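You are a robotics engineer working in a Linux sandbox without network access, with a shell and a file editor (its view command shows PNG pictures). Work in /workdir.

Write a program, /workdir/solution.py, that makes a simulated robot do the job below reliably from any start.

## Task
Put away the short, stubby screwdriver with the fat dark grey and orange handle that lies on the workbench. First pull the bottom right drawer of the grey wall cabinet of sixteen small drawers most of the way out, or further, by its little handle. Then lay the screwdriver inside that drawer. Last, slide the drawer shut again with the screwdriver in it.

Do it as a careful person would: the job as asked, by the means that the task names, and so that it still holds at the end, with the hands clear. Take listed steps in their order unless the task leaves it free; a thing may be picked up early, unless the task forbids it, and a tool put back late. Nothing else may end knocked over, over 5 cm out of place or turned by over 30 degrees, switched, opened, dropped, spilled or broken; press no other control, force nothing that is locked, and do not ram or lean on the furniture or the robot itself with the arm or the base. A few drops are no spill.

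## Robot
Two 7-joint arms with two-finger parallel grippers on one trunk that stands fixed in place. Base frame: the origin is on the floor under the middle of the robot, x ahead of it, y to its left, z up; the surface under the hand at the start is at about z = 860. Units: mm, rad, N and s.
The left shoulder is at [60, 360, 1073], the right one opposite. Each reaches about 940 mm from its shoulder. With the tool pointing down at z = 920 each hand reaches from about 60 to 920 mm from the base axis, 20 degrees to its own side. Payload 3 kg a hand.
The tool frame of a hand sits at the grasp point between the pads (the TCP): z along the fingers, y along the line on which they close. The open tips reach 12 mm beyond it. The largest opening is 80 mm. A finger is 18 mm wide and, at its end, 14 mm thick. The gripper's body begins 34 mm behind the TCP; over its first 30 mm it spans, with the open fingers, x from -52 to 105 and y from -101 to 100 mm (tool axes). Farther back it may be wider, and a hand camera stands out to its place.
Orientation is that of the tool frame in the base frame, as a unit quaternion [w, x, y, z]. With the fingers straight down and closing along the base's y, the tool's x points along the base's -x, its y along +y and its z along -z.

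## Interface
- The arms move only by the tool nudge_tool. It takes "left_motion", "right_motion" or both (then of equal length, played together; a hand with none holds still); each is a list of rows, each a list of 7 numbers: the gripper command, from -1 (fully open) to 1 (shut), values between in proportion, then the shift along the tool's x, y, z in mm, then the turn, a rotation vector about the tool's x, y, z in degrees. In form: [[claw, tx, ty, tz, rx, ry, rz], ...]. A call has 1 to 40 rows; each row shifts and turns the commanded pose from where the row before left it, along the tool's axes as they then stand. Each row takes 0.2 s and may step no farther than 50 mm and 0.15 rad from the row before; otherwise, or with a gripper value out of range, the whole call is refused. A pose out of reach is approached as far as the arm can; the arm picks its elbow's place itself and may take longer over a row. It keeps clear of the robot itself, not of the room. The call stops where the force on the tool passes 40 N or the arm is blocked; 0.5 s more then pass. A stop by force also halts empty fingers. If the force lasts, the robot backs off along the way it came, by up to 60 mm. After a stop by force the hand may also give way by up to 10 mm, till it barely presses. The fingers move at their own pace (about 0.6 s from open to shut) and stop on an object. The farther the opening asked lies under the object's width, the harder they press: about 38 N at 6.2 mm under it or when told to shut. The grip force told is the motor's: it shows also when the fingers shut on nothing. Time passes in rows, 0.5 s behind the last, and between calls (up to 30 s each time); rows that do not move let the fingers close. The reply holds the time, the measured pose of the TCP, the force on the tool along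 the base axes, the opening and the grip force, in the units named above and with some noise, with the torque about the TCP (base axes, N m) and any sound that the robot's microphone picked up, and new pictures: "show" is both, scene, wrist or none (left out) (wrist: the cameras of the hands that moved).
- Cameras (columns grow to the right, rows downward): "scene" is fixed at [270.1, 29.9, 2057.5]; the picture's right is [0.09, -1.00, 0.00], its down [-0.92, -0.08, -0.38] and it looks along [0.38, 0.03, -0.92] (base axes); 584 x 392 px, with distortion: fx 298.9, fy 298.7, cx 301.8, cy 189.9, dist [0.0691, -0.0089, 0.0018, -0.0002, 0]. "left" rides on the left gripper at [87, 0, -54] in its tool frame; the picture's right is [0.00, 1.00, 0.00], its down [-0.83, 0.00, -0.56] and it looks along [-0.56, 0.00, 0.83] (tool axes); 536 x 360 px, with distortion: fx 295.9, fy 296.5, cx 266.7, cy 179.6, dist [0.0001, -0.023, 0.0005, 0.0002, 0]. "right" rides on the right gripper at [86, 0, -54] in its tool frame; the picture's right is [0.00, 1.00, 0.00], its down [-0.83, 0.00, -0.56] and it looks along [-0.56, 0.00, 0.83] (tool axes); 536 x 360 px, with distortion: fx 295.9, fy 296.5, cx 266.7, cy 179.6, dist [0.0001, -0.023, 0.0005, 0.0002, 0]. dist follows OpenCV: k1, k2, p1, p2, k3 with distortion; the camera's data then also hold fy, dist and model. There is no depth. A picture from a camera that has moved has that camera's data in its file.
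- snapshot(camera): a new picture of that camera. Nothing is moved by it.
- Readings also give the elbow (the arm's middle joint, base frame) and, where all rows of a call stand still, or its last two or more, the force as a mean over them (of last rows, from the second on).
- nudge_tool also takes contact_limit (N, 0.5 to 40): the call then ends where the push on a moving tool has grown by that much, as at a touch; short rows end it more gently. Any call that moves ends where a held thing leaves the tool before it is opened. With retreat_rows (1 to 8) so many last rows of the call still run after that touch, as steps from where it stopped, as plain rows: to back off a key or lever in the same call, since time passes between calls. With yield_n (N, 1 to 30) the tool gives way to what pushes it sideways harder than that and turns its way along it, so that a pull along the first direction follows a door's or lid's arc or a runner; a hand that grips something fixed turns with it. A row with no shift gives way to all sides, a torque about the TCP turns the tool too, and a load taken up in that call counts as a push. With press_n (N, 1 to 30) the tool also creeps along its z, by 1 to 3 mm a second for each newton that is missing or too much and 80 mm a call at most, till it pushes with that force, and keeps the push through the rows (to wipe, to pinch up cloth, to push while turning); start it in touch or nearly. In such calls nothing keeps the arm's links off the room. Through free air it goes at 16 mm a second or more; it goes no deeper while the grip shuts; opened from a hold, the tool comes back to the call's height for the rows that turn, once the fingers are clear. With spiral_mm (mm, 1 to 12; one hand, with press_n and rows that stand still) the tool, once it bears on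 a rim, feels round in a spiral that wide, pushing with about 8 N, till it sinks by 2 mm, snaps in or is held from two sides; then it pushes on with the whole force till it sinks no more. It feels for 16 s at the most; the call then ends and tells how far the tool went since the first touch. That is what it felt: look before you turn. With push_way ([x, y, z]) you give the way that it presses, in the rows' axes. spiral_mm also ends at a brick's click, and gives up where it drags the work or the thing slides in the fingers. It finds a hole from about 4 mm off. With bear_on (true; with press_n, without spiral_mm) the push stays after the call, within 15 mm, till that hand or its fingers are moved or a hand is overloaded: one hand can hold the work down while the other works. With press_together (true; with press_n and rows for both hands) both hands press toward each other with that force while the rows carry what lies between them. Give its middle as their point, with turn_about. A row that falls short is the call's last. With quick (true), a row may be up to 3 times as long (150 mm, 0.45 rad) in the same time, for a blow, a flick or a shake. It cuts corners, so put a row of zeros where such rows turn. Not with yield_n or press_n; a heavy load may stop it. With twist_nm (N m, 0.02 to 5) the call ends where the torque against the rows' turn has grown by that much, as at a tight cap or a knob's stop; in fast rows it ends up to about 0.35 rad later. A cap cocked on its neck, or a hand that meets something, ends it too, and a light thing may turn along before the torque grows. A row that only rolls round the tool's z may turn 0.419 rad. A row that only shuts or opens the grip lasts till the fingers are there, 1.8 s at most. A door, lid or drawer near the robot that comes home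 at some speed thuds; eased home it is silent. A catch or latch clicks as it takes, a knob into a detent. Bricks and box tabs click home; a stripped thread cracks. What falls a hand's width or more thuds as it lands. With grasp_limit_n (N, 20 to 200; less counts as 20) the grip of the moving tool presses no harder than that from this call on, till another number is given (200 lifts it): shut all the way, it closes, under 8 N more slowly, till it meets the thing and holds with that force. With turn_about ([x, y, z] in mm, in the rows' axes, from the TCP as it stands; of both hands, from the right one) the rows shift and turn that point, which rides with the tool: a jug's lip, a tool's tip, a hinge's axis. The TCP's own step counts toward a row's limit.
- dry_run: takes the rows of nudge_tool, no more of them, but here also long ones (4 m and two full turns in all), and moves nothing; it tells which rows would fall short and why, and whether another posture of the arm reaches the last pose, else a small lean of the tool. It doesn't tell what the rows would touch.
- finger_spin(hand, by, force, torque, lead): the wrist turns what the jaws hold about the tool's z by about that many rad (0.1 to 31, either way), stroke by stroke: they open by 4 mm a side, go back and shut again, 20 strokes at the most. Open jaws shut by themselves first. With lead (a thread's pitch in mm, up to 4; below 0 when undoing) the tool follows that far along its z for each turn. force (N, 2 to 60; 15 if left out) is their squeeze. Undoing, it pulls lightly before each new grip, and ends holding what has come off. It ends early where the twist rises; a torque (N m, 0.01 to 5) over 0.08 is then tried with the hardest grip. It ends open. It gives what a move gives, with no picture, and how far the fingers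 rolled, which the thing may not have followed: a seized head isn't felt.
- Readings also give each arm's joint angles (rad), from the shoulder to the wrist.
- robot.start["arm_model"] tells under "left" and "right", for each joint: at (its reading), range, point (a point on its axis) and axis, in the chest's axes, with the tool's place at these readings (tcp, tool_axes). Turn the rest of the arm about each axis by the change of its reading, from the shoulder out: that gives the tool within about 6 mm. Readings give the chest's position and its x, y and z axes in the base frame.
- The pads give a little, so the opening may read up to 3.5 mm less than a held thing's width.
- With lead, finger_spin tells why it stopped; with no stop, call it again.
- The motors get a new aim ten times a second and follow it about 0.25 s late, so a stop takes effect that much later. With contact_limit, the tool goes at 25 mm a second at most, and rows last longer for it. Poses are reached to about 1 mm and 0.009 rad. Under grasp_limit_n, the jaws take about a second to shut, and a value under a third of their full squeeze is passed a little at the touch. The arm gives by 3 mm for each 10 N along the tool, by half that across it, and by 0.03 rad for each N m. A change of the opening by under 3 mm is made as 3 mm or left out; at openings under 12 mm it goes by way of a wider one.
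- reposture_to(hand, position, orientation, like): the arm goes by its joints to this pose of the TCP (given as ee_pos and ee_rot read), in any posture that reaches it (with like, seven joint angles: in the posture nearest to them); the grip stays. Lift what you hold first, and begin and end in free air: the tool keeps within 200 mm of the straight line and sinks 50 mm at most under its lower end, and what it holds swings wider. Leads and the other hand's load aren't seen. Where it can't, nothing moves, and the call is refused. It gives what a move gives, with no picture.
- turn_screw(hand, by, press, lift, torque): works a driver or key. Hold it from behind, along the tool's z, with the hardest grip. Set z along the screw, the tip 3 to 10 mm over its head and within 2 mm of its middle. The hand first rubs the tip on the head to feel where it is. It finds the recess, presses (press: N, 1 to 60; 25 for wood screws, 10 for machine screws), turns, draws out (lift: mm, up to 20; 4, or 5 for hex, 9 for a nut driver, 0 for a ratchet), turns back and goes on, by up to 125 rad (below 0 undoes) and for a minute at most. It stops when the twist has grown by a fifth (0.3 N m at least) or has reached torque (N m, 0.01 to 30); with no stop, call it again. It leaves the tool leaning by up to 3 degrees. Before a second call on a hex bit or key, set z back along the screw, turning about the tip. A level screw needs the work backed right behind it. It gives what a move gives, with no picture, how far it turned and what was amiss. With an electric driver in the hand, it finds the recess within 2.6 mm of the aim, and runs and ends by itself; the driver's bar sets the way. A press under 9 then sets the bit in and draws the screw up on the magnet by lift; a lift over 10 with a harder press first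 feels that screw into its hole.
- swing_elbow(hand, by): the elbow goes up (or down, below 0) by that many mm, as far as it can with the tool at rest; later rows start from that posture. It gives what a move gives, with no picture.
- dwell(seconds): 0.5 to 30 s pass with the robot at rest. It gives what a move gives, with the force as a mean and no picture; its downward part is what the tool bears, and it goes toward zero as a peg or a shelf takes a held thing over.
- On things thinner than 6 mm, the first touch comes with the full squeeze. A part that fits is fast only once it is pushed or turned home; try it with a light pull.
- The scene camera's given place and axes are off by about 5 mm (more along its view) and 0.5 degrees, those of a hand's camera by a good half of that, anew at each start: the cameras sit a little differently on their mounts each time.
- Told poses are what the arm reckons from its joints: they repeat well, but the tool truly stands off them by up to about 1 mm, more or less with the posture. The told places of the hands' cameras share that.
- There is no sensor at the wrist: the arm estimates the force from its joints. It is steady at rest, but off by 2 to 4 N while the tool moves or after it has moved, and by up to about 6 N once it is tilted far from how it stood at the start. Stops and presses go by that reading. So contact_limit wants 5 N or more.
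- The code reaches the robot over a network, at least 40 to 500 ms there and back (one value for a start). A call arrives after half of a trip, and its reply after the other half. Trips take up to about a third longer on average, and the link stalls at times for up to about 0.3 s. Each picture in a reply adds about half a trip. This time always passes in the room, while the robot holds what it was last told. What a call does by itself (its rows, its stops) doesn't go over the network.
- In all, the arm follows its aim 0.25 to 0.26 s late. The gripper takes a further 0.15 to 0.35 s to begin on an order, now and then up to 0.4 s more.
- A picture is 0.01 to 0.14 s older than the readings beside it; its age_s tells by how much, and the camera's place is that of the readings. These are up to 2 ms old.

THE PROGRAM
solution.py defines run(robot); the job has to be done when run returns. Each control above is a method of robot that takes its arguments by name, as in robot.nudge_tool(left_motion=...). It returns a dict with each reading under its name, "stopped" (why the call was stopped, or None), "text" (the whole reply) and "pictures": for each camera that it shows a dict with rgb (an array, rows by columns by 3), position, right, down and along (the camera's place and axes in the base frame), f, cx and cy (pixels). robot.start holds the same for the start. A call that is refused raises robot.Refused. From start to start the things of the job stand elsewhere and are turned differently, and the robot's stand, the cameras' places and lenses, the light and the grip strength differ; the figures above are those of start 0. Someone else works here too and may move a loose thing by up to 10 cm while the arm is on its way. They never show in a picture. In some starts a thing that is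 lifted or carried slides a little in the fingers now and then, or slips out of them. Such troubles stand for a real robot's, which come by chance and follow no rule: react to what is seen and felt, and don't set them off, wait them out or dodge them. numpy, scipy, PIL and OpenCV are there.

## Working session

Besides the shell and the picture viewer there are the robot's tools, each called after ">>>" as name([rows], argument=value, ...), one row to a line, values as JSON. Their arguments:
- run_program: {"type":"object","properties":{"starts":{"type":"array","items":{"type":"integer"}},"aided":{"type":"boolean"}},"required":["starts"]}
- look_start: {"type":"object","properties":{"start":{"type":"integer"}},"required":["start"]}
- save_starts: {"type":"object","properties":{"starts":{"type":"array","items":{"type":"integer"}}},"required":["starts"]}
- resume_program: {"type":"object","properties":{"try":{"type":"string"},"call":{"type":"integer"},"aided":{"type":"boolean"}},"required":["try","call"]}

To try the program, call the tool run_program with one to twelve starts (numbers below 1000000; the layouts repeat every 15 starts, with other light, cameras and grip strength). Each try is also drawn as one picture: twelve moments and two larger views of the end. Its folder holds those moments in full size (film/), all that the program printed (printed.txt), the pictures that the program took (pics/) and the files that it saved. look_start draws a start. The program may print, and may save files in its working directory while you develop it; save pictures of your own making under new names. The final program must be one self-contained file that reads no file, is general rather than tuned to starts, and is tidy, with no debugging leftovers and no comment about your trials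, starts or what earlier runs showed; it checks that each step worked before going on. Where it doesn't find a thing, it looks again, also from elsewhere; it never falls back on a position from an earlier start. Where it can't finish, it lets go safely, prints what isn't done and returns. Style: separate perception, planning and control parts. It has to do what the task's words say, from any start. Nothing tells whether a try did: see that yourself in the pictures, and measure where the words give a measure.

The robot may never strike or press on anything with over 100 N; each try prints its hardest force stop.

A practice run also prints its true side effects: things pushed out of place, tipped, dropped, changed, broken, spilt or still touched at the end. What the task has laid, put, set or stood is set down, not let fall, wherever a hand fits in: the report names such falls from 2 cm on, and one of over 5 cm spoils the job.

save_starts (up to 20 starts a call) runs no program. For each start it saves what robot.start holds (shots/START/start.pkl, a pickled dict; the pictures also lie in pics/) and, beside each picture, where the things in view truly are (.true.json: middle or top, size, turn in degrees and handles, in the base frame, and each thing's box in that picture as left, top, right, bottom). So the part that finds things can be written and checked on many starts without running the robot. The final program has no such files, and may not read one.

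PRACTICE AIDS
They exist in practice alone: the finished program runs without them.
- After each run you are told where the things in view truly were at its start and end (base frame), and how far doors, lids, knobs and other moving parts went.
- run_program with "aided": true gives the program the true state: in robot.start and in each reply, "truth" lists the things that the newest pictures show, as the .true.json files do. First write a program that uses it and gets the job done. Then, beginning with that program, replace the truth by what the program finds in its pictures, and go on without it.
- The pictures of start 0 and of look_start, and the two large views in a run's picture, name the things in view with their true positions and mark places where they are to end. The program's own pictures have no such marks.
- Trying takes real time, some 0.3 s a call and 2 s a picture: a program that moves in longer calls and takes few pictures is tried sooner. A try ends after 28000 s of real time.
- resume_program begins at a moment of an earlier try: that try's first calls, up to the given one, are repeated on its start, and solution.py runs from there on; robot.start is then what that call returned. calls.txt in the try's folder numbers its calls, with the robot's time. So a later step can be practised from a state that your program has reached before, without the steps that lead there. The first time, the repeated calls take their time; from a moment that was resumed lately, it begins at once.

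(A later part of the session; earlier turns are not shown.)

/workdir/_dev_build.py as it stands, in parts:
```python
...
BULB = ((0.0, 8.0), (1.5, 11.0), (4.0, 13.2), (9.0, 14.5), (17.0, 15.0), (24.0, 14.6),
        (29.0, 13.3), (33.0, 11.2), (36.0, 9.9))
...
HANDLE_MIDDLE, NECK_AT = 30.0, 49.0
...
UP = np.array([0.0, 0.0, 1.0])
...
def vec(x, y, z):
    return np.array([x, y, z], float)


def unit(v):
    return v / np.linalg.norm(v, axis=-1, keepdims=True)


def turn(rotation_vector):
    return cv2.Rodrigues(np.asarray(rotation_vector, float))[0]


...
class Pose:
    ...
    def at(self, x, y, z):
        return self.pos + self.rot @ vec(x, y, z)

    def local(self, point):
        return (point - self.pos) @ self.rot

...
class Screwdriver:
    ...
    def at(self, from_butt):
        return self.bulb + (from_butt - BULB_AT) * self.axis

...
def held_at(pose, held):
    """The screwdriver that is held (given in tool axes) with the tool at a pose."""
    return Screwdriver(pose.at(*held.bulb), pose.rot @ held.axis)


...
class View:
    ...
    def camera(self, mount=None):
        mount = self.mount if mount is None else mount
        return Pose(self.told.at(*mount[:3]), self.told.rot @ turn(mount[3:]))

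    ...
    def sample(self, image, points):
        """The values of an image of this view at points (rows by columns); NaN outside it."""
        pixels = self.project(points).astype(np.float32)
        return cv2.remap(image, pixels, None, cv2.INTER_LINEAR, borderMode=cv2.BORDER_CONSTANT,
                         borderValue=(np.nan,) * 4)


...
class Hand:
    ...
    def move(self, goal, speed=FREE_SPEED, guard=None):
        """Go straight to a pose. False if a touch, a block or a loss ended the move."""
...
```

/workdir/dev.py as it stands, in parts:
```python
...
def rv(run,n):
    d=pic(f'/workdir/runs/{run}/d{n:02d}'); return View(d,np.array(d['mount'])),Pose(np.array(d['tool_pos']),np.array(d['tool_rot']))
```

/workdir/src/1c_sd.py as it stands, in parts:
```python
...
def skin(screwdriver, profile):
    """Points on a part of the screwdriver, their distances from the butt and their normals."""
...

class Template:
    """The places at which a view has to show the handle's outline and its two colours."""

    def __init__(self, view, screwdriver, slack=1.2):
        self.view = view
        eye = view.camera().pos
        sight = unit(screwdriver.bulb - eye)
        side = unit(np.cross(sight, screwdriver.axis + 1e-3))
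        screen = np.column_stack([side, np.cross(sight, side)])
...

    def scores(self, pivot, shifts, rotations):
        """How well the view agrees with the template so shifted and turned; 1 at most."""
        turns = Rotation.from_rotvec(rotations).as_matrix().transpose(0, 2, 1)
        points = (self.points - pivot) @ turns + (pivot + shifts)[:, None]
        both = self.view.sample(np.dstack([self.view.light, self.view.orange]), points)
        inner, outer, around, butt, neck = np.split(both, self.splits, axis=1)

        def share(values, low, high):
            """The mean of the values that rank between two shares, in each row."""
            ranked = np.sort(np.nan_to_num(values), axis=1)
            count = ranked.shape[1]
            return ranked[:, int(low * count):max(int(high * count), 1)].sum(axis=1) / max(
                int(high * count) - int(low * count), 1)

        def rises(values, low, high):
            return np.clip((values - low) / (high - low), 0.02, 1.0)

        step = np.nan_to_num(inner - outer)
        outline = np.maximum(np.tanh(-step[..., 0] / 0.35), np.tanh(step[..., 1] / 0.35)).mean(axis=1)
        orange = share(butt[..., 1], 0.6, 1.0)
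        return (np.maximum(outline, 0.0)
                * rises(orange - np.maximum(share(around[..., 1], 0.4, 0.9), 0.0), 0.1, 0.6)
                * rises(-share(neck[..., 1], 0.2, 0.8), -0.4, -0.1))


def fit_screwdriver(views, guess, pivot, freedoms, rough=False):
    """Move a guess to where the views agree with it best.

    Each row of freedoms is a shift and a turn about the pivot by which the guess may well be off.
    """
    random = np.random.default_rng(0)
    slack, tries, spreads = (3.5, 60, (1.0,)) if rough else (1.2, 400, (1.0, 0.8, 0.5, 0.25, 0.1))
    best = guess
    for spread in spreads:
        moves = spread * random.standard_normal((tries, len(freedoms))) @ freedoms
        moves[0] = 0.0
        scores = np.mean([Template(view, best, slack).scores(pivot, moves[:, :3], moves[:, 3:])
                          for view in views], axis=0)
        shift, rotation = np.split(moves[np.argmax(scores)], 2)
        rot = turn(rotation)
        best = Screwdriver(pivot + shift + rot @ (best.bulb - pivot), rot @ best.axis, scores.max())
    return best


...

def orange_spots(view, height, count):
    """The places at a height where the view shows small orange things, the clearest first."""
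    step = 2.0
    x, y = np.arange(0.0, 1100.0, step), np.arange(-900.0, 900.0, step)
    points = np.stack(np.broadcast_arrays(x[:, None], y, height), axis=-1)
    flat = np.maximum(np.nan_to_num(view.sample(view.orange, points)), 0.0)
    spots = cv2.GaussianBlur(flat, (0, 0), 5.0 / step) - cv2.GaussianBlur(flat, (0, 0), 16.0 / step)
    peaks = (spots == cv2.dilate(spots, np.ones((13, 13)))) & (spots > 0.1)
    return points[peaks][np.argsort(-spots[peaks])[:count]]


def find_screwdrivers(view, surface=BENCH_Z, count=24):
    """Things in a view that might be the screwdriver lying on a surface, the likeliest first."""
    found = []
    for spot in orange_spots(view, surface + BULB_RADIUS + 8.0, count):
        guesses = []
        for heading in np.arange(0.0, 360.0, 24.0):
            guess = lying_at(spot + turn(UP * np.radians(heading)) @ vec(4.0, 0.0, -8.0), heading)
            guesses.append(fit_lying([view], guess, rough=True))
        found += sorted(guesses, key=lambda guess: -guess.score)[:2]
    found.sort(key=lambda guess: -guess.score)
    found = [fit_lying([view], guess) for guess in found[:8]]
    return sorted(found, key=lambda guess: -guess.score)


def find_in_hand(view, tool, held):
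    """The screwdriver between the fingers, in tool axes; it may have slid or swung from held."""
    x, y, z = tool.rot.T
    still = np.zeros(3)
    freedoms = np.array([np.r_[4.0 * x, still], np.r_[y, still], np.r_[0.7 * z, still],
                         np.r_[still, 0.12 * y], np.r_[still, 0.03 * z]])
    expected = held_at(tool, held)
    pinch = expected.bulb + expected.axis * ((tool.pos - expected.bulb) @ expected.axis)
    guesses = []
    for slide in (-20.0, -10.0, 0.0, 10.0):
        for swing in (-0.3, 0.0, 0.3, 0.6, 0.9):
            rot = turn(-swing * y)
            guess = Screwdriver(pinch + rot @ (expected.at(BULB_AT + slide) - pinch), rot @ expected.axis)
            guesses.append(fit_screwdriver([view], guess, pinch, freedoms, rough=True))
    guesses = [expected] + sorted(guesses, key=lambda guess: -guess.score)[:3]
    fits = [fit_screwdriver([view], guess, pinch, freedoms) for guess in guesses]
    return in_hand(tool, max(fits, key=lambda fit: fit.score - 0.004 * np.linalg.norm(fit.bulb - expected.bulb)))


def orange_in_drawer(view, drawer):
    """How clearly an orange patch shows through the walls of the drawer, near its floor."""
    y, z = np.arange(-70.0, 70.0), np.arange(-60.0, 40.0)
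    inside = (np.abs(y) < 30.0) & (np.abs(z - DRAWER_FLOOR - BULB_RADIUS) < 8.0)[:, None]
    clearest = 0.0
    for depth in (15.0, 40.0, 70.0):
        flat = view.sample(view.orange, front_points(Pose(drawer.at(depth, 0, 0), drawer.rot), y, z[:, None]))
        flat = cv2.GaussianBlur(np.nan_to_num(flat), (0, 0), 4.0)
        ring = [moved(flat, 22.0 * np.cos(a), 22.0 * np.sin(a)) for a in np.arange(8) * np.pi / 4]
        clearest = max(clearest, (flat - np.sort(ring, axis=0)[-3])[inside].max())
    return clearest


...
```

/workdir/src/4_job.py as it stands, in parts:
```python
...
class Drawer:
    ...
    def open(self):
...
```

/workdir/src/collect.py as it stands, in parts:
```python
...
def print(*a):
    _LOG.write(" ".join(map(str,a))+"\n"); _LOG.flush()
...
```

View /workdir/viz/m1.png

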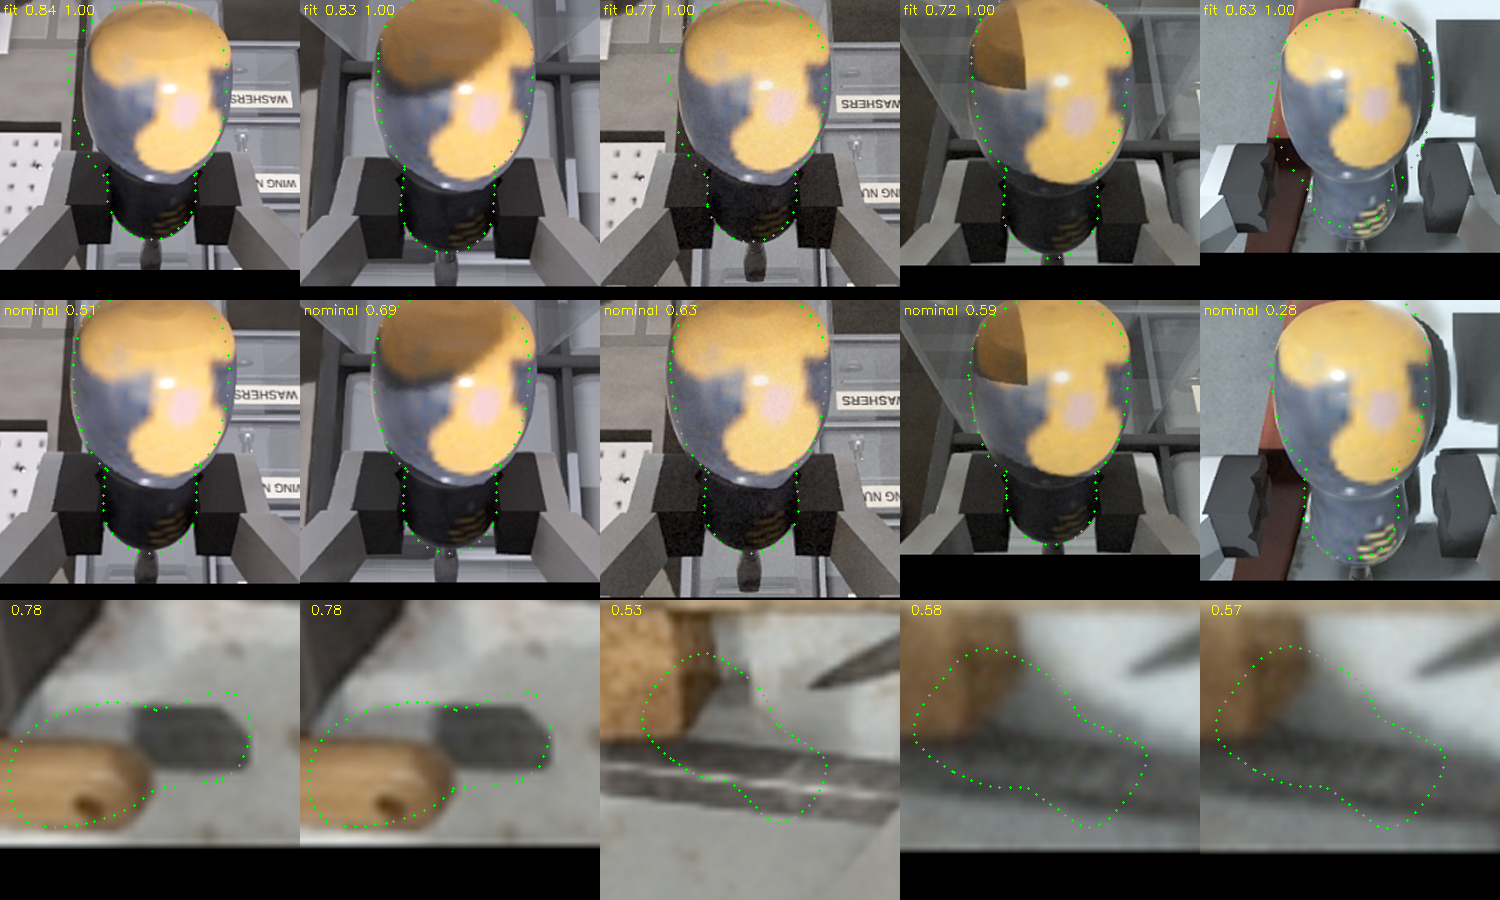

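```bash
cd /workdir && python3 - <<'E'
s=open('/workdir/src/1c_sd.py').read()
a=s.index("def fit_screwdriver"); b=s.index("def orange_spots")
s=s[:a]+'''def refine(guess, pivot, freedoms, rate, tries, spreads):
    """Move a guess of the screwdriver to where it is rated best, by ever smaller random steps.

    Each row of freedoms is a shift and a turn about the pivot by which the guess may well be
    off. rate(guess, pivot, moves) gives a score for each such move.
    """
    random = np.random.default_rng(0)
    for spread in spreads:
        moves = spread * random.standard_normal((tries, len(freedoms))) @ freedoms
        moves[0] = 0.0
        scores = rate(guess, pivot, moves)
        shift, rotation = np.split(moves[np.argmax(scores)], 2)
        rot = turn(rotation)
        guess = Screwdriver(pivot + shift + rot @ (guess.bulb - pivot), rot @ guess.axis,
                            float(scores.max()))
    return guess


def fit_lying(view, guess, rough=False):
    """Refine the place and the heading of a lying screwdriver."""
    def rate(screwdriver, pivot, moves):
        return Template(view, screwdriver, 3.5 if rough else 1.2).scores(pivot, moves)

    effort = (60, (1.0,)) if rough else (400, (1.0, 0.8, 0.5, 0.25, 0.1))
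    return refine(guess, guess.at(HANDLE_MIDDLE), np.diag([3.5, 3.5, 0, 0, 0, 0.14]), rate, *effort)


'''+s[b:]
s=s.replace("fit_lying([view], guess","fit_lying(view, guess")
s=s.replace('''    def scores(self, pivot, shifts, rotations):
        """How well the view agrees with the template so shifted and turned; 1 at most."""
        turns = Rotation.from_rotvec(rotations).as_matrix().transpose(0, 2, 1)
        points = (self.points - pivot) @ turns + (pivot + shifts)[:, None]
''','''    def scores(self, pivot, moves):
        """How well the view agrees with the template after each move; 1 at most."""
        points = displaced(self.points, pivot, moves)
''')
s=s.replace("class Template:",'''def displaced(points, pivot, moves):
    """The points after each move, which is a shift and a turn about the pivot."""
    turns = Rotation.from_rotvec(moves[:, 3:]).as_matrix().transpose(0, 2, 1)
    return (points - pivot) @ turns + (pivot + moves[:, :3])[:, None]


class Template:''')
a=s.index("def find_in_hand"); b=s.index("def orange_in_drawer")
s=s[:a]+'''class Pattern:
    """The orange markings of the held screwdriver as first seen, by which a slide is followed."""

    def __init__(self, view, tool, held):
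        screwdriver = held_at(tool, held)
        stations = np.arange(0.0, BULB[-1][0], 1.2)
        profile = np.column_stack([stations, np.interp(stations, *np.array(BULB).T)])
        points, _, normals = skin(screwdriver, profile)
        facing = np.sum(normals * unit(view.camera().pos - points), axis=1) > 0.25
        template = Template(view, screwdriver)
        inner, outer = np.split(template.points, template.splits)[:2]
        points = np.vstack([points[facing], inner, outer])
        self.points = self._frame(held).local(tool.local(points))
        self.orange = self._read(view, points[None])[0]

    @staticmethod
    def _frame(held):
        side = unit(np.cross(UP, held.axis))
        return Pose(held.bulb, np.column_stack([held.axis, side, np.cross(held.axis, side)]))

    @staticmethod
    def _read(view, points):
        return np.clip((np.nan_to_num(view.sample(view.orange, points)) - 0.15) / 0.3, 0.0, 1.0)

    def follow(self, view, tool, held):
        """Where the screwdriver, last known as held, now sits; both in tool axes."""
        def rate(guess, pivot, moves):
            frame = self._frame(guess)
            points = displaced(frame.pos + self.points @ frame.rot.T, pivot, moves)
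            orange = self._read(view, tool.pos + points @ tool.rot.T)
            return np.minimum(orange, self.orange).sum(axis=1) / (
                np.maximum(orange, self.orange).sum(axis=1) + 1.0)

        pinch = held.bulb - (held.bulb @ held.axis) * held.axis
        freedoms = np.diag([3.0, 0.5, 2.0, 0.0, 0.1, 0.02])
        near = refine(held, pinch, freedoms, rate, 200, (0.5, 0.25, 0.1))
        far = refine(held, pinch, freedoms, rate, 400, (3.0, 2.0, 1.0, 1.0, 0.5, 0.5, 0.25, 0.1))
        return far if far.score > near.score + 0.05 else near


'''+s[b:]
open('/workdir/src/1c_sd.py','w').write(s)
E
cat > t21.py <<'E'
from dev import *
import re
tot=[]
for run in sorted(glob.glob('runs/010_start*'))+sorted(glob.glob('runs/009_start*')):
    L=open(run+'/log.txt').read().split('\n'); run=run[5:]
    idx=[int(L[i-1].split()[-1][1:]) for i,l in enumerate(L) if '# hold' in l][:4]
    v,tool=rv(run,idx[0]); H=Screwdriver(vec(32.5,0,7),unit(vec(-1,0,-0.04)))
    P=Pattern(v,tool,H); out=[]; t=time.time()
    for n,sl,dz,sw in [(k,0,0,0) for k in idx[1:3]]+[(idx[1],8,0,0),(idx[2],0,6,0),(idx[2],0,0,0.4),(idx[1],-6,-4,-0.3)]:
        v,tool=rv(run,n); R=turn([0,sw,0]); p=H.at(49); G=Screwdriver(p+R@(H.at(17+sl)-p)+[0,0,dz],R@H.axis)
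        h=P.follow(v,tool,G); e=h.bulb-H.bulb
        out.append(f"{h.score:.2f} {e[0]:4.1f} {e[2]:4.1f} {np.degrees(np.arcsin(h.axis[2])-np.arcsin(H.axis[2])):3.0f}|")
    print(run[-2:],*out,f'{time.time()-t:.1f}')
E
python3 t21.py
```

```text
22 0.95  0.9 -0.8   1| 0.94  0.3 -0.1   1| 0.94  0.5 -0.6   0| 0.91  0.0  0.8   3| 0.94  0.2  0.1   1| 0.95  1.1 -1.0   1| 0.8
23 0.82  3.0 -1.5   2| 0.80  1.0 -0.4   0| 0.82  3.3 -1.9   1| 0.76 -0.1  1.1   2| 0.81  3.1 -1.9   2| 0.81  4.8 -3.0   3| 0.8
24 0.93 -1.3  0.5  -1| 0.93 -2.0  1.1  -1| 0.93 -1.3  0.6  -1| 0.93 -1.6  0.7  -1| 0.92 -2.3  1.2  -1| 0.93 -1.3  0.5  -1| 0.7
25 0.95  0.1  0.2   1| 0.93  0.5 -0.1   1| 0.93  0.1  0.0   2| 0.91  0.1  1.1   3| 0.94  0.6 -0.1   1| 0.95  0.1 -0.0   1| 0.8
26 0.92 -1.2  1.8  -2| 0.93 -0.7  1.6   1| 0.93 -0.7  1.5   0| 0.92 -1.3  2.3   1| 0.93 -1.2  1.9   1| 0.93 -1.0  1.7  -0| 0.8
27 0.88 -0.1  4.3  -4| 0.89 -0.3  4.4  -4| 0.89 -0.2  4.0  -7| 0.89 -0.4  4.5  -4| 0.86 -0.0  4.2  -9| 0.86  0.8  2.7 -11| 0.8
28 0.94  1.3 -0.9   1| 0.93  1.7 -1.1   1| 0.93  1.5 -1.1   1| 0.91  0.8 -0.3   0| 0.94  1.7 -1.3   0| 0.94  1.4 -1.1   1| 0.8
29 0.94  2.6 -1.2   1| 0.95  2.5 -1.1   1| 0.93  1.3 -0.5   0| 0.95  1.9 -1.1  -1| 0.95  2.0 -1.0  -0| 0.95  1.5 -0.5   0| 0.8
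30 0.91  1.7 -0.9  -0| 0.91  1.3 -1.0  -1| 0.89  1.7 -0.7  -1| 0.91  1.7 -1.3  -0| 0.85  1.4 -1.1  -1| 0.91  1.6 -1.0  -1| 0.8
31 0.90 -1.7  6.2   0| 0.90 -0.4  5.0   1| 0.92 -0.2  3.1  -3| 0.92 -0.3  3.8  -3| 0.92  0.3  2.9  -5| 0.92 -0.2  3.1  -3| 0.8
32 0.87  1.4 -0.5   2| 0.89  1.4 -0.5   2| 0.88  0.6 -0.1   0| 0.85 -0.3  1.1   2| 0.88  1.2 -0.2   3| 0.87  1.6 -0.5   3| 0.8
33 0.90  0.5  0.4   1| 0.91  1.5 -0.9   1| 0.89  0.5  0.5   2| 0.86 -0.3  1.1   2| 0.88  1.5 -1.5  -2| 0.90  0.4  0.5   0| 0.8
20 0.95 -2.1  3.6  -4| 0.96 -2.0  3.7  -4| 0.95 -1.7  3.3  -4| 0.94 -0.4  3.2  -0| 0.96 -1.9  3.7  -4| 0.95 -1.6  3.2  -4| 0.9
21 0.92  0.7  0.2   0| 0.94  1.8 -1.0   0| 0.93  1.4 -0.2   1| 0.95  1.8 -0.9   0| 0.92  0.6 -0.2  -1| 0.93  1.2 -0.2   1| 0.8
```

```bash
cd /workdir && wc -l src/* && cat src/0_head.py src/1a_view.py
```

```text
  136 src/0_head.py
    2 src/1_perc_stub.py
   61 src/1a_view.py
  144 src/1b_cab.py
  201 src/1c_sd.py
  249 src/2_plan.py
  141 src/3_control.py
  365 src/4_job.py
   26 src/9_debug.py
   90 src/collect.py
 1415 total
"""Put the stubby screwdriver away in the bottom right drawer of the wall cabinet.

Parts: geometry, perception, planning, control, and the job that ties them together.
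Lengths are in mm, forces in N and places in the base frame, unless said otherwise.
"""
from dataclasses import dataclass

import cv2
import numpy as np
from scipy.optimize import least_squares
from scipy.spatial.transform import Rotation

# The cabinet. Its frame sits in the middle of the shut drawer's front: x inward, y left, z up.
GRID = 4
PITCH_Y, PITCH_Z = 96.7, 72.9
SHELF_ZS = (-35.0, 38.1, 111.0, 183.9, 258.8)
DIVIDER_YS = (48.6, 145.3, 242.0)
SIDE_YS = (-49.3, 339.9)
DIVIDER_SETBACK = 1.0
BAR_WIDTH, BAR_FLANK = 4.0, 3.5
DRAWER_LENGTH, DRAWER_WALL = 147.0, 2.5
DRAWER_RIM, DRAWER_FLOOR = 30.7, -26.0
DRAWER_TRAVEL = 125.0
TAB_Z, TAB_DEPTH = 5.8, 19.0

# The screwdriver: (distance from the butt, radius) along its three convex parts.
BULB = ((0.0, 8.0), (1.5, 11.0), (4.0, 13.2), (9.0, 14.5), (17.0, 15.0), (24.0, 14.6),
        (29.0, 13.3), (33.0, 11.2), (36.0, 9.9))
NECK = ((36.0, 9.9), (42.0, 10.1), (48.0, 10.9), (54.0, 11.5), (57.0, 10.6), (59.0, 8.0))
SHAFT = ((59.0, 2.7), (75.0, 2.8), (92.0, 2.8))
BULB_AT, BULB_RADIUS = 17.0, 15.0
HANDLE_MIDDLE, NECK_AT = 30.0, 49.0
LYING_SLOPE = np.radians(6.0)

# The bench and the gripper (tool axes).
BENCH_Z = 860.0
TIP_REACH = 12.0
PALM_BACK, PALM_HALF = 34.0, 16.5
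CAMERA_AT = np.array([86.5, 0.0, -54.0])
CAMERA_LEAN = 34.0
FULL_OPENING = 80.0
MOUNT_SPREAD = np.array([2.0, 2.0, 3.0, 0.005, 0.005, 0.005])
BAR_TRUST = 0.4

UP = np.array([0.0, 0.0, 1.0])
SIDES = {"left": 1.0, "right": -1.0}


class Failure(Exception):
    """A step of the job that could not be done."""


# ======================================================================================
# Geometry
# ======================================================================================

def vec(x, y, z):
    return np.array([x, y, z], float)


def unit(v):
    return v / np.linalg.norm(v, axis=-1, keepdims=True)


def turn(rotation_vector):
    return cv2.Rodrigues(np.asarray(rotation_vector, float))[0]


def turn_between(a, b):
    """The rotation vector, in the axes of a, that takes the axes a to the axes b."""
    return Rotation.from_matrix(a.T @ b).as_rotvec()


def tool_axes(tilt, heading=0.0, roll=0.0):
    """Fingers down and camera behind, tilted forward, then swung to a heading (degrees)."""
    down = np.diag([-1.0, 1.0, -1.0])
    return Rotation.from_euler("ZXY", [heading, roll, -tilt], degrees=True).as_matrix() @ down


@dataclass
class Pose:
    pos: np.ndarray
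    rot: np.ndarray

    def at(self, x, y, z):
        return self.pos + self.rot @ vec(x, y, z)

    def local(self, point):
        return (point - self.pos) @ self.rot

    def shifted(self, shift):
        return Pose(self.pos + shift, self.rot)

    def toward(self, other, share):
        return Pose(self.pos + share * (other.pos - self.pos),
                    self.rot @ turn(share * turn_between(self.rot, other.rot)))

    def gap(self, other):
        """The distance and the angle to another pose."""
        return (np.linalg.norm(other.pos - self.pos),
                np.linalg.norm(turn_between(self.rot, other.rot)))


@dataclass
class Screwdriver:
    bulb: np.ndarray    # the point of the axis where the handle is fattest
    axis: np.ndarray    # from the butt toward the tip
    score: float = 1.0

    def at(self, from_butt):
        return self.bulb + (from_butt - BULB_AT) * self.axis

    @property
    def heading(self):
        return np.degrees(np.arctan2(self.axis[1], self.axis[0]))

    def extent(self, direction):
        """How far the screwdriver reaches along a unit direction, from the origin."""
        along = self.axis @ direction
        across = np.sqrt(max(0.0, 1.0 - along ** 2))
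        return max(self.at(s) @ direction + r * across for s, r in BULB + NECK + SHAFT)


def lying_at(bulb, heading):
    return Screwdriver(bulb, turn(UP * np.radians(heading)) @ vec(np.cos(LYING_SLOPE), 0.0, -np.sin(LYING_SLOPE)))


def held_at(pose, held):
    """The screwdriver that is held (given in tool axes) with the tool at a pose."""
    return Screwdriver(pose.at(*held.bulb), pose.rot @ held.axis)


def in_hand(pose, screwdriver):
    return Screwdriver(pose.local(screwdriver.bulb), screwdriver.axis @ pose.rot, screwdriver.score)


# ======================================================================================
# Perception
# ======================================================================================

class View:
    """A picture with its camera's model.

    The mount is a correction of the camera's told place (mm) and axes (rad), in its own axes.
    The views of one camera share that array, so they all gain from its calibration.
    """

    def __init__(self, picture, mount=None):
        self.rgb = np.asarray(picture["rgb"], np.float32)
        axes = np.column_stack([picture["right"], picture["down"], picture["along"]])
        self.told = Pose(np.array(picture["position"], float), Rotation.from_matrix(axes).as_matrix())
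        self.focal = np.array([picture["f"], picture.get("fy", picture["f"])], float)
        self.centre = np.array([picture["cx"], picture["cy"]], float)
        self.dist = np.array(picture.get("dist", np.zeros(5)), float)
        self.mount = np.zeros(6) if mount is None else mount
        self.light = np.log(self.rgb.mean(axis=2) + 12.0)
        red, green, blue = cv2.split(np.log(cv2.GaussianBlur(self.rgb, (0, 0), 0.6) + 8.0))
        redness, yellowness = (tint - np.median(tint) for tint in (red - green, green - blue))
        self.orange = 1.5 * yellowness - np.abs(redness - 0.5 * np.maximum(yellowness, 0.0))

    def camera(self, mount=None):
        mount = self.mount if mount is None else mount
        return Pose(self.told.at(*mount[:3]), self.told.rot @ turn(mount[3:]))

    def project(self, points):
        """The pixels of points; far outside the picture for points that the lens doesn't see."""
        local = self.camera().local(points)
        x, y = np.moveaxis(local[..., :2] / np.maximum(local[..., 2:], 1.0), -1, 0)
        r2 = x * x + y * y
        k1, k2, p1, p2, k3 = self.dist
        radial = 1.0 + r2 * (k1 + r2 * (k2 + r2 * k3))
        bent = np.stack([x * radial + 2 * p1 * x * y + p2 * (r2 + 2 * x * x),
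                         y * radial + 2 * p2 * x * y + p1 * (r2 + 2 * y * y)], axis=-1)
        return np.where((r2 < 2.0)[..., None], bent * self.focal + self.centre, -1000.0)

    def sights(self, pixels):
        """The directions of pixels, in the camera's axes."""
        bent = ((np.asarray(pixels, float) - self.centre) / self.focal).reshape(-1, 1, 2)
        flat = cv2.undistortPoints(bent, np.eye(3), self.dist).reshape(-1, 2)
        return unit(np.column_stack([flat, np.ones(len(flat))]))

    def sample(self, image, points):
        """The values of an image of this view at points (rows by columns); NaN outside it."""
        pixels = self.project(points).astype(np.float32)
        return cv2.remap(image, pixels, None, cv2.INTER_LINEAR, borderMode=cv2.BORDER_CONSTANT,
                         borderValue=(np.nan,) * 4)


def on_plane(origin, directions, point, normal):
    """Where rays meet the plane through a point."""
    return origin + directions * (((point - origin) @ normal) / (directions @ normal))[..., None]


def robust(residuals):
    """Residuals whose squares grow only slowly for outliers."""
    return np.sign(residuals) * np.sqrt(np.log1p(residuals ** 2))
```

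```bash
cd /workdir && cat src/1b_cab.py src/1c_sd.py
```

```text
# --- The cabinet: the thin bars between its drawers are lighter than the gaps beside them. ---

def front_points(frame, y, z):
    y, z = np.broadcast_arrays(y, z)
    return frame.pos + y[..., None] * frame.rot[:, 1] + z[..., None] * frame.rot[:, 2]


def moved(image, columns, rows):
    """An image that holds, at each place, what the given one holds so much farther on."""
    shift = np.float32([[1, 0, -columns], [0, 1, -rows]])
    return cv2.warpAffine(image, shift, image.shape[::-1])


def bar_evidence(light, step, length):
    """For each place in a flat picture: 1 on a bar that runs along its rows, below 0 off one."""
    seen = np.isfinite(light).astype(np.float32)
    size = (int(length / step) | 1, 1)
    level = cv2.blur(np.nan_to_num(light), size)
    ridge = level - np.maximum(moved(level, 0, -BAR_FLANK / step), moved(level, 0, BAR_FLANK / step))
    ridge = cv2.GaussianBlur(np.clip(ridge / 0.08, 0.0, 1.0), (1, 5), 1.0 / step)
    return (ridge - 0.25) / 0.75 * cv2.erode(seen, np.ones((int(10.0 / step), size[0])))


def grid_scores(light, step):
    """For each place in a flat picture (rows go up and columns left, by step mm): how well the
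    grid of bars fits with the bottom right drawer there; 1 at most."""
    def total(image, ys, zs):
        line = sum(moved(image, y / step, 0) for y in ys)
        return sum(moved(line, 0, z / step) for z in zs)

    cells = np.arange(GRID)
    shelves = total(bar_evidence(light, step, 70.0), PITCH_Y * cells, SHELF_ZS)
    uprights = total(bar_evidence(light.T, step, 50.0).T, DIVIDER_YS + SIDE_YS, PITCH_Z * cells)
    return (shelves + uprights) / (2 * GRID * (GRID + 1))


def find_cabinet(view, headings=(0.0,)):
    """The best fit of the grid of drawers on an upright plane in a view, and its score."""
    eye, step, nearest, fine = view.camera().pos, 1.5, 260.0, 0.6
    y, z = fine * np.arange(-599.5, 600), fine * np.arange(-399.5, 400)
    best, most = None, 0.0
    for heading in headings:
        axes = turn(UP * np.radians(heading))
        flat = view.sample(view.light, front_points(Pose(eye + nearest * axes[:, 0], axes), y, z[:, None]))
        for growth in 1.013 ** np.arange(74):
            scale = fine * growth / step
            scores = grid_scores(cv2.resize(flat, None, fx=scale, fy=scale), step)
            row, column = np.unravel_index(np.argmax(scores), scores.shape)
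            if scores[row, column] > most:
                corner = growth * vec(nearest, y[0] - fine / 2, z[0] - fine / 2)
                place = corner + step * vec(0.0, column + 0.5, row + 0.5)
                best, most = Pose(eye + axes @ place, axes), scores[row, column]
    return best, most


def align_cabinet(view, cabinet):
    """The cabinet shifted in its plane to where this view shows it."""
    margin, reach = 70, 18
    y = np.arange(-margin, (GRID - 1) * PITCH_Y + margin)
    z = np.arange(-margin, (GRID - 1) * PITCH_Z + margin)
    scores = grid_scores(view.sample(view.light, front_points(cabinet, y, z[:, None])), 1.0)
    window = slice(margin - reach, margin + reach + 1)
    near = cv2.GaussianBlur(scores, (0, 0), 1.5)[window, window]
    dz, dy = np.array(np.unravel_index(np.argmax(near), near.shape)) - reach
    return Pose(cabinet.at(0.0, dy, dz), cabinet.rot)


@dataclass
class Bars:
    """Short pieces of the cabinet's bars: where they belong, and where a view shows them."""
    view: View
    places: np.ndarray      # y and z in the cabinet's frame
    across: np.ndarray
    sights: np.ndarray
    weights: np.ndarray     # pixels to the mm, across the bar

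    def misfits(self, cabinet, mount):
        """How many pixels each piece is off its place."""
        camera = self.view.camera(mount)
        fronts = cabinet.pos + DIVIDER_SETBACK * self.across[:, :1] * cabinet.rot[:, 0]
        seen = on_plane(camera.pos, self.sights @ camera.rot.T, fronts, cabinet.rot[:, 0])
        return self.weights * np.sum((cabinet.local(seen)[:, 1:] - self.places) * self.across, axis=1)


def measure_bars(view, cabinet):
    """Find the middles of the bars close to where they are expected."""
    cells = range(GRID)
    shelves = [(k * PITCH_Y + y, z) for z in SHELF_ZS for k in cells for y in (-28.0, 0.0, 28.0)]
    dividers = [(y, k * PITCH_Z + z) for y in DIVIDER_YS for k in cells for z in (-14.0, 14.0)]
    places = np.array(shelves + dividers)
    across = np.array([(0.0, 1.0)] * len(shelves) + [(1.0, 0.0)] * len(dividers))

    step = 0.25
    offsets, along = np.arange(-9.0, 9.1, step), np.linspace(-12.0, 12.0, 25)
    spots = (places[:, None, None] + offsets[:, None, None] * across[:, None, None]
             + along[:, None] * across[:, None, None, ::-1])
    points = front_points(cabinet, spots[..., 0], spots[..., 1]).reshape(len(places), -1, 3)
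    profiles = view.sample(view.light, points).reshape(spots.shape[:3]).mean(axis=2)
    seen = np.isfinite(profiles).all(axis=1)
    profiles = cv2.GaussianBlur(np.nan_to_num(profiles), (7, 1), 0)

    flank, half, reach = (int(round(mm / step)) for mm in (BAR_FLANK, BAR_WIDTH / 2, 4.0))
    index = len(offsets) // 2 + np.arange(-reach, reach + 1)
    ridge = profiles[:, index] - np.maximum(profiles[:, index - flank], profiles[:, index + flank])
    slope = np.gradient(profiles, axis=1)
    flanks = np.where(ridge > 0.0, slope[:, index - half] - slope[:, index + half], 0.0)
    peak = np.argmax(flanks, axis=1)
    good = (seen & (peak > 0) & (peak < len(index) - 1)
            & (ridge[np.arange(len(peak)), peak] > 0.05))
    places, across, flanks, peak = places[good], across[good], flanks[good], peak[good]
    if not good.any():
        return Bars(view, places, across, np.zeros((0, 3)), np.zeros(0))

    before, top, after = (flanks[np.arange(len(peak)), peak + k] for k in (-1, 0, 1))
    offset = step * (peak - reach + 0.5 * (after - before) / (2 * top - before - after + 1e-9))
    found = places + offset[:, None] * across
    pixels = view.project(front_points(cabinet, *found.T))
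    beside = view.project(front_points(cabinet, *(found + across).T))
    return Bars(view, places, across, view.sights(pixels), np.linalg.norm(beside - pixels, axis=1))


def fit_cabinet(views, cabinet):
    """Refine the cabinet's frame, and the mount of the camera that took the views.

    Gives the frame and the number of bar pieces in the last view that agree with it.
    """
    def unpack(values):
        frame = Pose(cabinet.pos + values[:3], turn(UP * values[3] / 100.0) @ cabinet.rot)
        return frame, values[4:] * MOUNT_SPREAD

    def residuals(values):
        misfits = np.concatenate([bars.misfits(*unpack(values)) for bars in measured])
        return np.r_[BAR_TRUST * robust(misfits / tolerance), values[:4] / 50.0, values[4:]]

    mount = views[0].mount
    expected = [align_cabinet(view, cabinet) for view in views]
    for tolerance in (2.0, 0.7, 0.5):
        measured = [measure_bars(view, frame) for view, frame in zip(views, expected)]
        fit = least_squares(residuals, np.r_[np.zeros(4), mount / MOUNT_SPREAD], max_nfev=40)
        cabinet, mount[:] = unpack(fit.x)
        expected = [cabinet] * len(views)
    return cabinet, int(np.sum(np.abs(measured[-1].misfits(cabinet, mount)) < 1.2))


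# --- The screwdriver: an orange butt on a handle that is darker than what lies around it. ---

def skin(screwdriver, profile):
    """Points on a part of the screwdriver, their distances from the butt and their normals."""
    stations, radii = np.array(profile).T
    slopes = np.gradient(radii, stations)
    side = unit(np.cross(screwdriver.axis, UP + 1e-3))
    angles = np.linspace(0.0, 2.0 * np.pi, 28, endpoint=False)[:, None]
    spokes = np.cos(angles) * side + np.sin(angles) * np.cross(side, screwdriver.axis)
    points = screwdriver.at(stations[:, None, None]) + radii[:, None, None] * spokes
    normals = unit(spokes - slopes[:, None, None] * screwdriver.axis)
    return points.reshape(-1, 3), np.repeat(stations, len(spokes)), normals.reshape(-1, 3)


def displaced(points, pivot, moves):
    """The points after each move, which is a shift and a turn about the pivot."""
    turns = Rotation.from_rotvec(moves[:, 3:]).as_matrix().transpose(0, 2, 1)
    return (points - pivot) @ turns + (pivot + moves[:, :3])[:, None]


class Template:
    """The places at which a view has to show the handle's outline and its two colours."""

    def __init__(self, view, screwdriver, slack=1.2):
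        self.view = view
        eye = view.camera().pos
        sight = unit(screwdriver.bulb - eye)
        side = unit(np.cross(sight, screwdriver.axis + 1e-3))
        screen = np.column_stack([side, np.cross(sight, side)])

        def flat(points):
            return np.float32(1000.0 * ((points - eye) @ screen) / ((points - eye) @ sight)[:, None])

        def outside(points, hull):
            outline = flat(hull)
            return np.array([cv2.pointPolygonTest(outline, tuple(map(float, p)), True) < -1.0
                             for p in flat(points)], bool)

        parts = [skin(screwdriver, profile) for profile in (BULB, NECK)]
        hulls = [points[cv2.convexHull(flat(points), returnPoints=False)[:, 0]] for points, _, _ in parts]
        rims, outward = [], []
        for hull, other in zip(hulls, hulls[::-1]):
            loop = np.vstack([hull, hull[:1]])
            way = np.r_[0.0, np.cumsum(np.linalg.norm(np.diff(loop @ screen, axis=0), axis=1))]
            rim = np.column_stack([np.interp(np.arange(0.0, way[-1], 2.5), way, c) for c in loop.T])
            normals = unit(np.cross(np.roll(rim, -1, axis=0) - np.roll(rim, 1, axis=0), rim - eye))
            normals *= np.sign(np.sum(normals * (rim - rim.mean(axis=0))))
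            free = outside(rim + 1.5 * normals, other)
            rims.append(rim[free])
            outward.append(normals[free])
        rim, outward = np.vstack(rims), np.vstack(outward)
        margin = max(slack, 1.5 * np.linalg.norm(screwdriver.bulb - eye) / view.focal[0])

        points, stations, normals = (np.concatenate(column) for column in zip(*parts))
        facing = np.sum(normals * unit(eye - points), axis=1) > 0.45
        neck = points[facing & (stations > 32.0) & (stations < 58.0)]
        if sight @ screwdriver.axis > 0.0:
            neck = neck[outside(neck, hulls[0])]
        groups = [rim - margin * outward, rim + margin * outward, rim + (margin + 6.0) * outward,
                  points[facing & (stations < 25.0)], neck]
        self.points = np.vstack(groups)
        self.splits = np.cumsum([len(group) for group in groups])[:-1]

    def scores(self, pivot, moves):
        """How well the view agrees with the template after each move; 1 at most."""
        points = displaced(self.points, pivot, moves)
        both = self.view.sample(np.dstack([self.view.light, self.view.orange]), points)
        inner, outer, around, butt, neck = np.split(both, self.splits, axis=1)

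        def share(values, low, high):
            """The mean of the values that rank between two shares, in each row."""
            ranked = np.sort(np.nan_to_num(values), axis=1)
            count = ranked.shape[1]
            return ranked[:, int(low * count):max(int(high * count), 1)].sum(axis=1) / max(
                int(high * count) - int(low * count), 1)

        def rises(values, low, high):
            return np.clip((values - low) / (high - low), 0.02, 1.0)

        step = np.nan_to_num(inner - outer)
        outline = np.maximum(np.tanh(-step[..., 0] / 0.35), np.tanh(step[..., 1] / 0.35)).mean(axis=1)
        orange = share(butt[..., 1], 0.6, 1.0)
        return (np.maximum(outline, 0.0)
                * rises(orange - np.maximum(share(around[..., 1], 0.4, 0.9), 0.0), 0.1, 0.6)
                * rises(-share(neck[..., 1], 0.2, 0.8), -0.4, -0.1))


def refine(guess, pivot, freedoms, rate, tries, spreads):
    """Move a guess of the screwdriver to where it is rated best, by ever smaller random steps.

    Each row of freedoms is a shift and a turn about the pivot by which the guess may well be
    off. rate(guess, pivot, moves) gives a score for each such move.
    """
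    random = np.random.default_rng(0)
    for spread in spreads:
        moves = spread * random.standard_normal((tries, len(freedoms))) @ freedoms
        moves[0] = 0.0
        scores = rate(guess, pivot, moves)
        shift, rotation = np.split(moves[np.argmax(scores)], 2)
        rot = turn(rotation)
        guess = Screwdriver(pivot + shift + rot @ (guess.bulb - pivot), rot @ guess.axis,
                            float(scores.max()))
    return guess


def fit_lying(view, guess, rough=False):
    """Refine the place and the heading of a lying screwdriver."""
    def rate(screwdriver, pivot, moves):
        return Template(view, screwdriver, 3.5 if rough else 1.2).scores(pivot, moves)

    effort = (60, (1.0,)) if rough else (400, (1.0, 0.8, 0.5, 0.25, 0.1))
    return refine(guess, guess.at(HANDLE_MIDDLE), np.diag([3.5, 3.5, 0, 0, 0, 0.14]), rate, *effort)


def orange_spots(view, height, count):
    """The places at a height where the view shows small orange things, the clearest first."""
    step = 2.0
    x, y = np.arange(0.0, 1100.0, step), np.arange(-900.0, 900.0, step)
    points = np.stack(np.broadcast_arrays(x[:, None], y, height), axis=-1)
    flat = np.maximum(np.nan_to_num(view.sample(view.orange, points)), 0.0)
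    spots = cv2.GaussianBlur(flat, (0, 0), 5.0 / step) - cv2.GaussianBlur(flat, (0, 0), 16.0 / step)
    peaks = (spots == cv2.dilate(spots, np.ones((13, 13)))) & (spots > 0.1)
    return points[peaks][np.argsort(-spots[peaks])[:count]]


def find_screwdrivers(view, surface=BENCH_Z, count=24):
    """Things in a view that might be the screwdriver lying on a surface, the likeliest first."""
    found = []
    for spot in orange_spots(view, surface + BULB_RADIUS + 8.0, count):
        guesses = []
        for heading in np.arange(0.0, 360.0, 24.0):
            guess = lying_at(spot + turn(UP * np.radians(heading)) @ vec(4.0, 0.0, -8.0), heading)
            guesses.append(fit_lying(view, guess, rough=True))
        found += sorted(guesses, key=lambda guess: -guess.score)[:2]
    found.sort(key=lambda guess: -guess.score)
    found = [fit_lying(view, guess) for guess in found[:8]]
    return sorted(found, key=lambda guess: -guess.score)


class Pattern:
    """The orange markings of the held screwdriver as first seen, by which a slide is followed."""

    def __init__(self, view, tool, held):
        screwdriver = held_at(tool, held)
        stations = np.arange(0.0, BULB[-1][0], 1.2)
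        profile = np.column_stack([stations, np.interp(stations, *np.array(BULB).T)])
        points, _, normals = skin(screwdriver, profile)
        facing = np.sum(normals * unit(view.camera().pos - points), axis=1) > 0.25
        template = Template(view, screwdriver)
        inner, outer = np.split(template.points, template.splits)[:2]
        points = np.vstack([points[facing], inner, outer])
        self.points = self._frame(held).local(tool.local(points))
        self.orange = self._read(view, points[None])[0]

    @staticmethod
    def _frame(held):
        side = unit(np.cross(UP, held.axis))
        return Pose(held.bulb, np.column_stack([held.axis, side, np.cross(held.axis, side)]))

    @staticmethod
    def _read(view, points):
        return np.clip((np.nan_to_num(view.sample(view.orange, points)) - 0.15) / 0.3, 0.0, 1.0)

    def follow(self, view, tool, held):
        """Where the screwdriver, last known as held, now sits; both in tool axes."""
        def rate(guess, pivot, moves):
            frame = self._frame(guess)
            points = displaced(frame.pos + self.points @ frame.rot.T, pivot, moves)
            orange = self._read(view, tool.pos + points @ tool.rot.T)
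            return np.minimum(orange, self.orange).sum(axis=1) / (
                np.maximum(orange, self.orange).sum(axis=1) + 1.0)

        pinch = held.bulb - (held.bulb @ held.axis) * held.axis
        freedoms = np.diag([3.0, 0.5, 2.0, 0.0, 0.1, 0.02])
        near = refine(held, pinch, freedoms, rate, 200, (0.5, 0.25, 0.1))
        far = refine(held, pinch, freedoms, rate, 400, (3.0, 2.0, 1.0, 1.0, 0.5, 0.5, 0.25, 0.1))
        return far if far.score > near.score + 0.05 else near


def orange_in_drawer(view, drawer):
    """How clearly an orange patch shows through the walls of the drawer, near its floor."""
    y, z = np.arange(-70.0, 70.0), np.arange(-60.0, 40.0)
    inside = (np.abs(y) < 30.0) & (np.abs(z - DRAWER_FLOOR - BULB_RADIUS) < 8.0)[:, None]
    clearest = 0.0
    for depth in (15.0, 40.0, 70.0):
        flat = view.sample(view.orange, front_points(Pose(drawer.at(depth, 0, 0), drawer.rot), y, z[:, None]))
        flat = cv2.GaussianBlur(np.nan_to_num(flat), (0, 0), 4.0)
        ring = [moved(flat, 22.0 * np.cos(a), 22.0 * np.sin(a)) for a in np.arange(8) * np.pi / 4]
        clearest = max(clearest, (flat - np.sort(ring, axis=0)[-3])[inside].max())
    return clearest


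def is_bare(view, place):
    """Whether a view shows nothing but the plain bench around a place."""
    x, y = np.arange(-20.0, 50.0, 2.0), np.arange(-70.0, 70.0, 2.0)
    points = place + np.stack(np.broadcast_arrays(x[:, None], y, 0.0), axis=-1)
    tint = cv2.blur(view.sample(view.orange, points), (7, 7))
    return bool(np.all(np.abs(tint) < 0.25))
```

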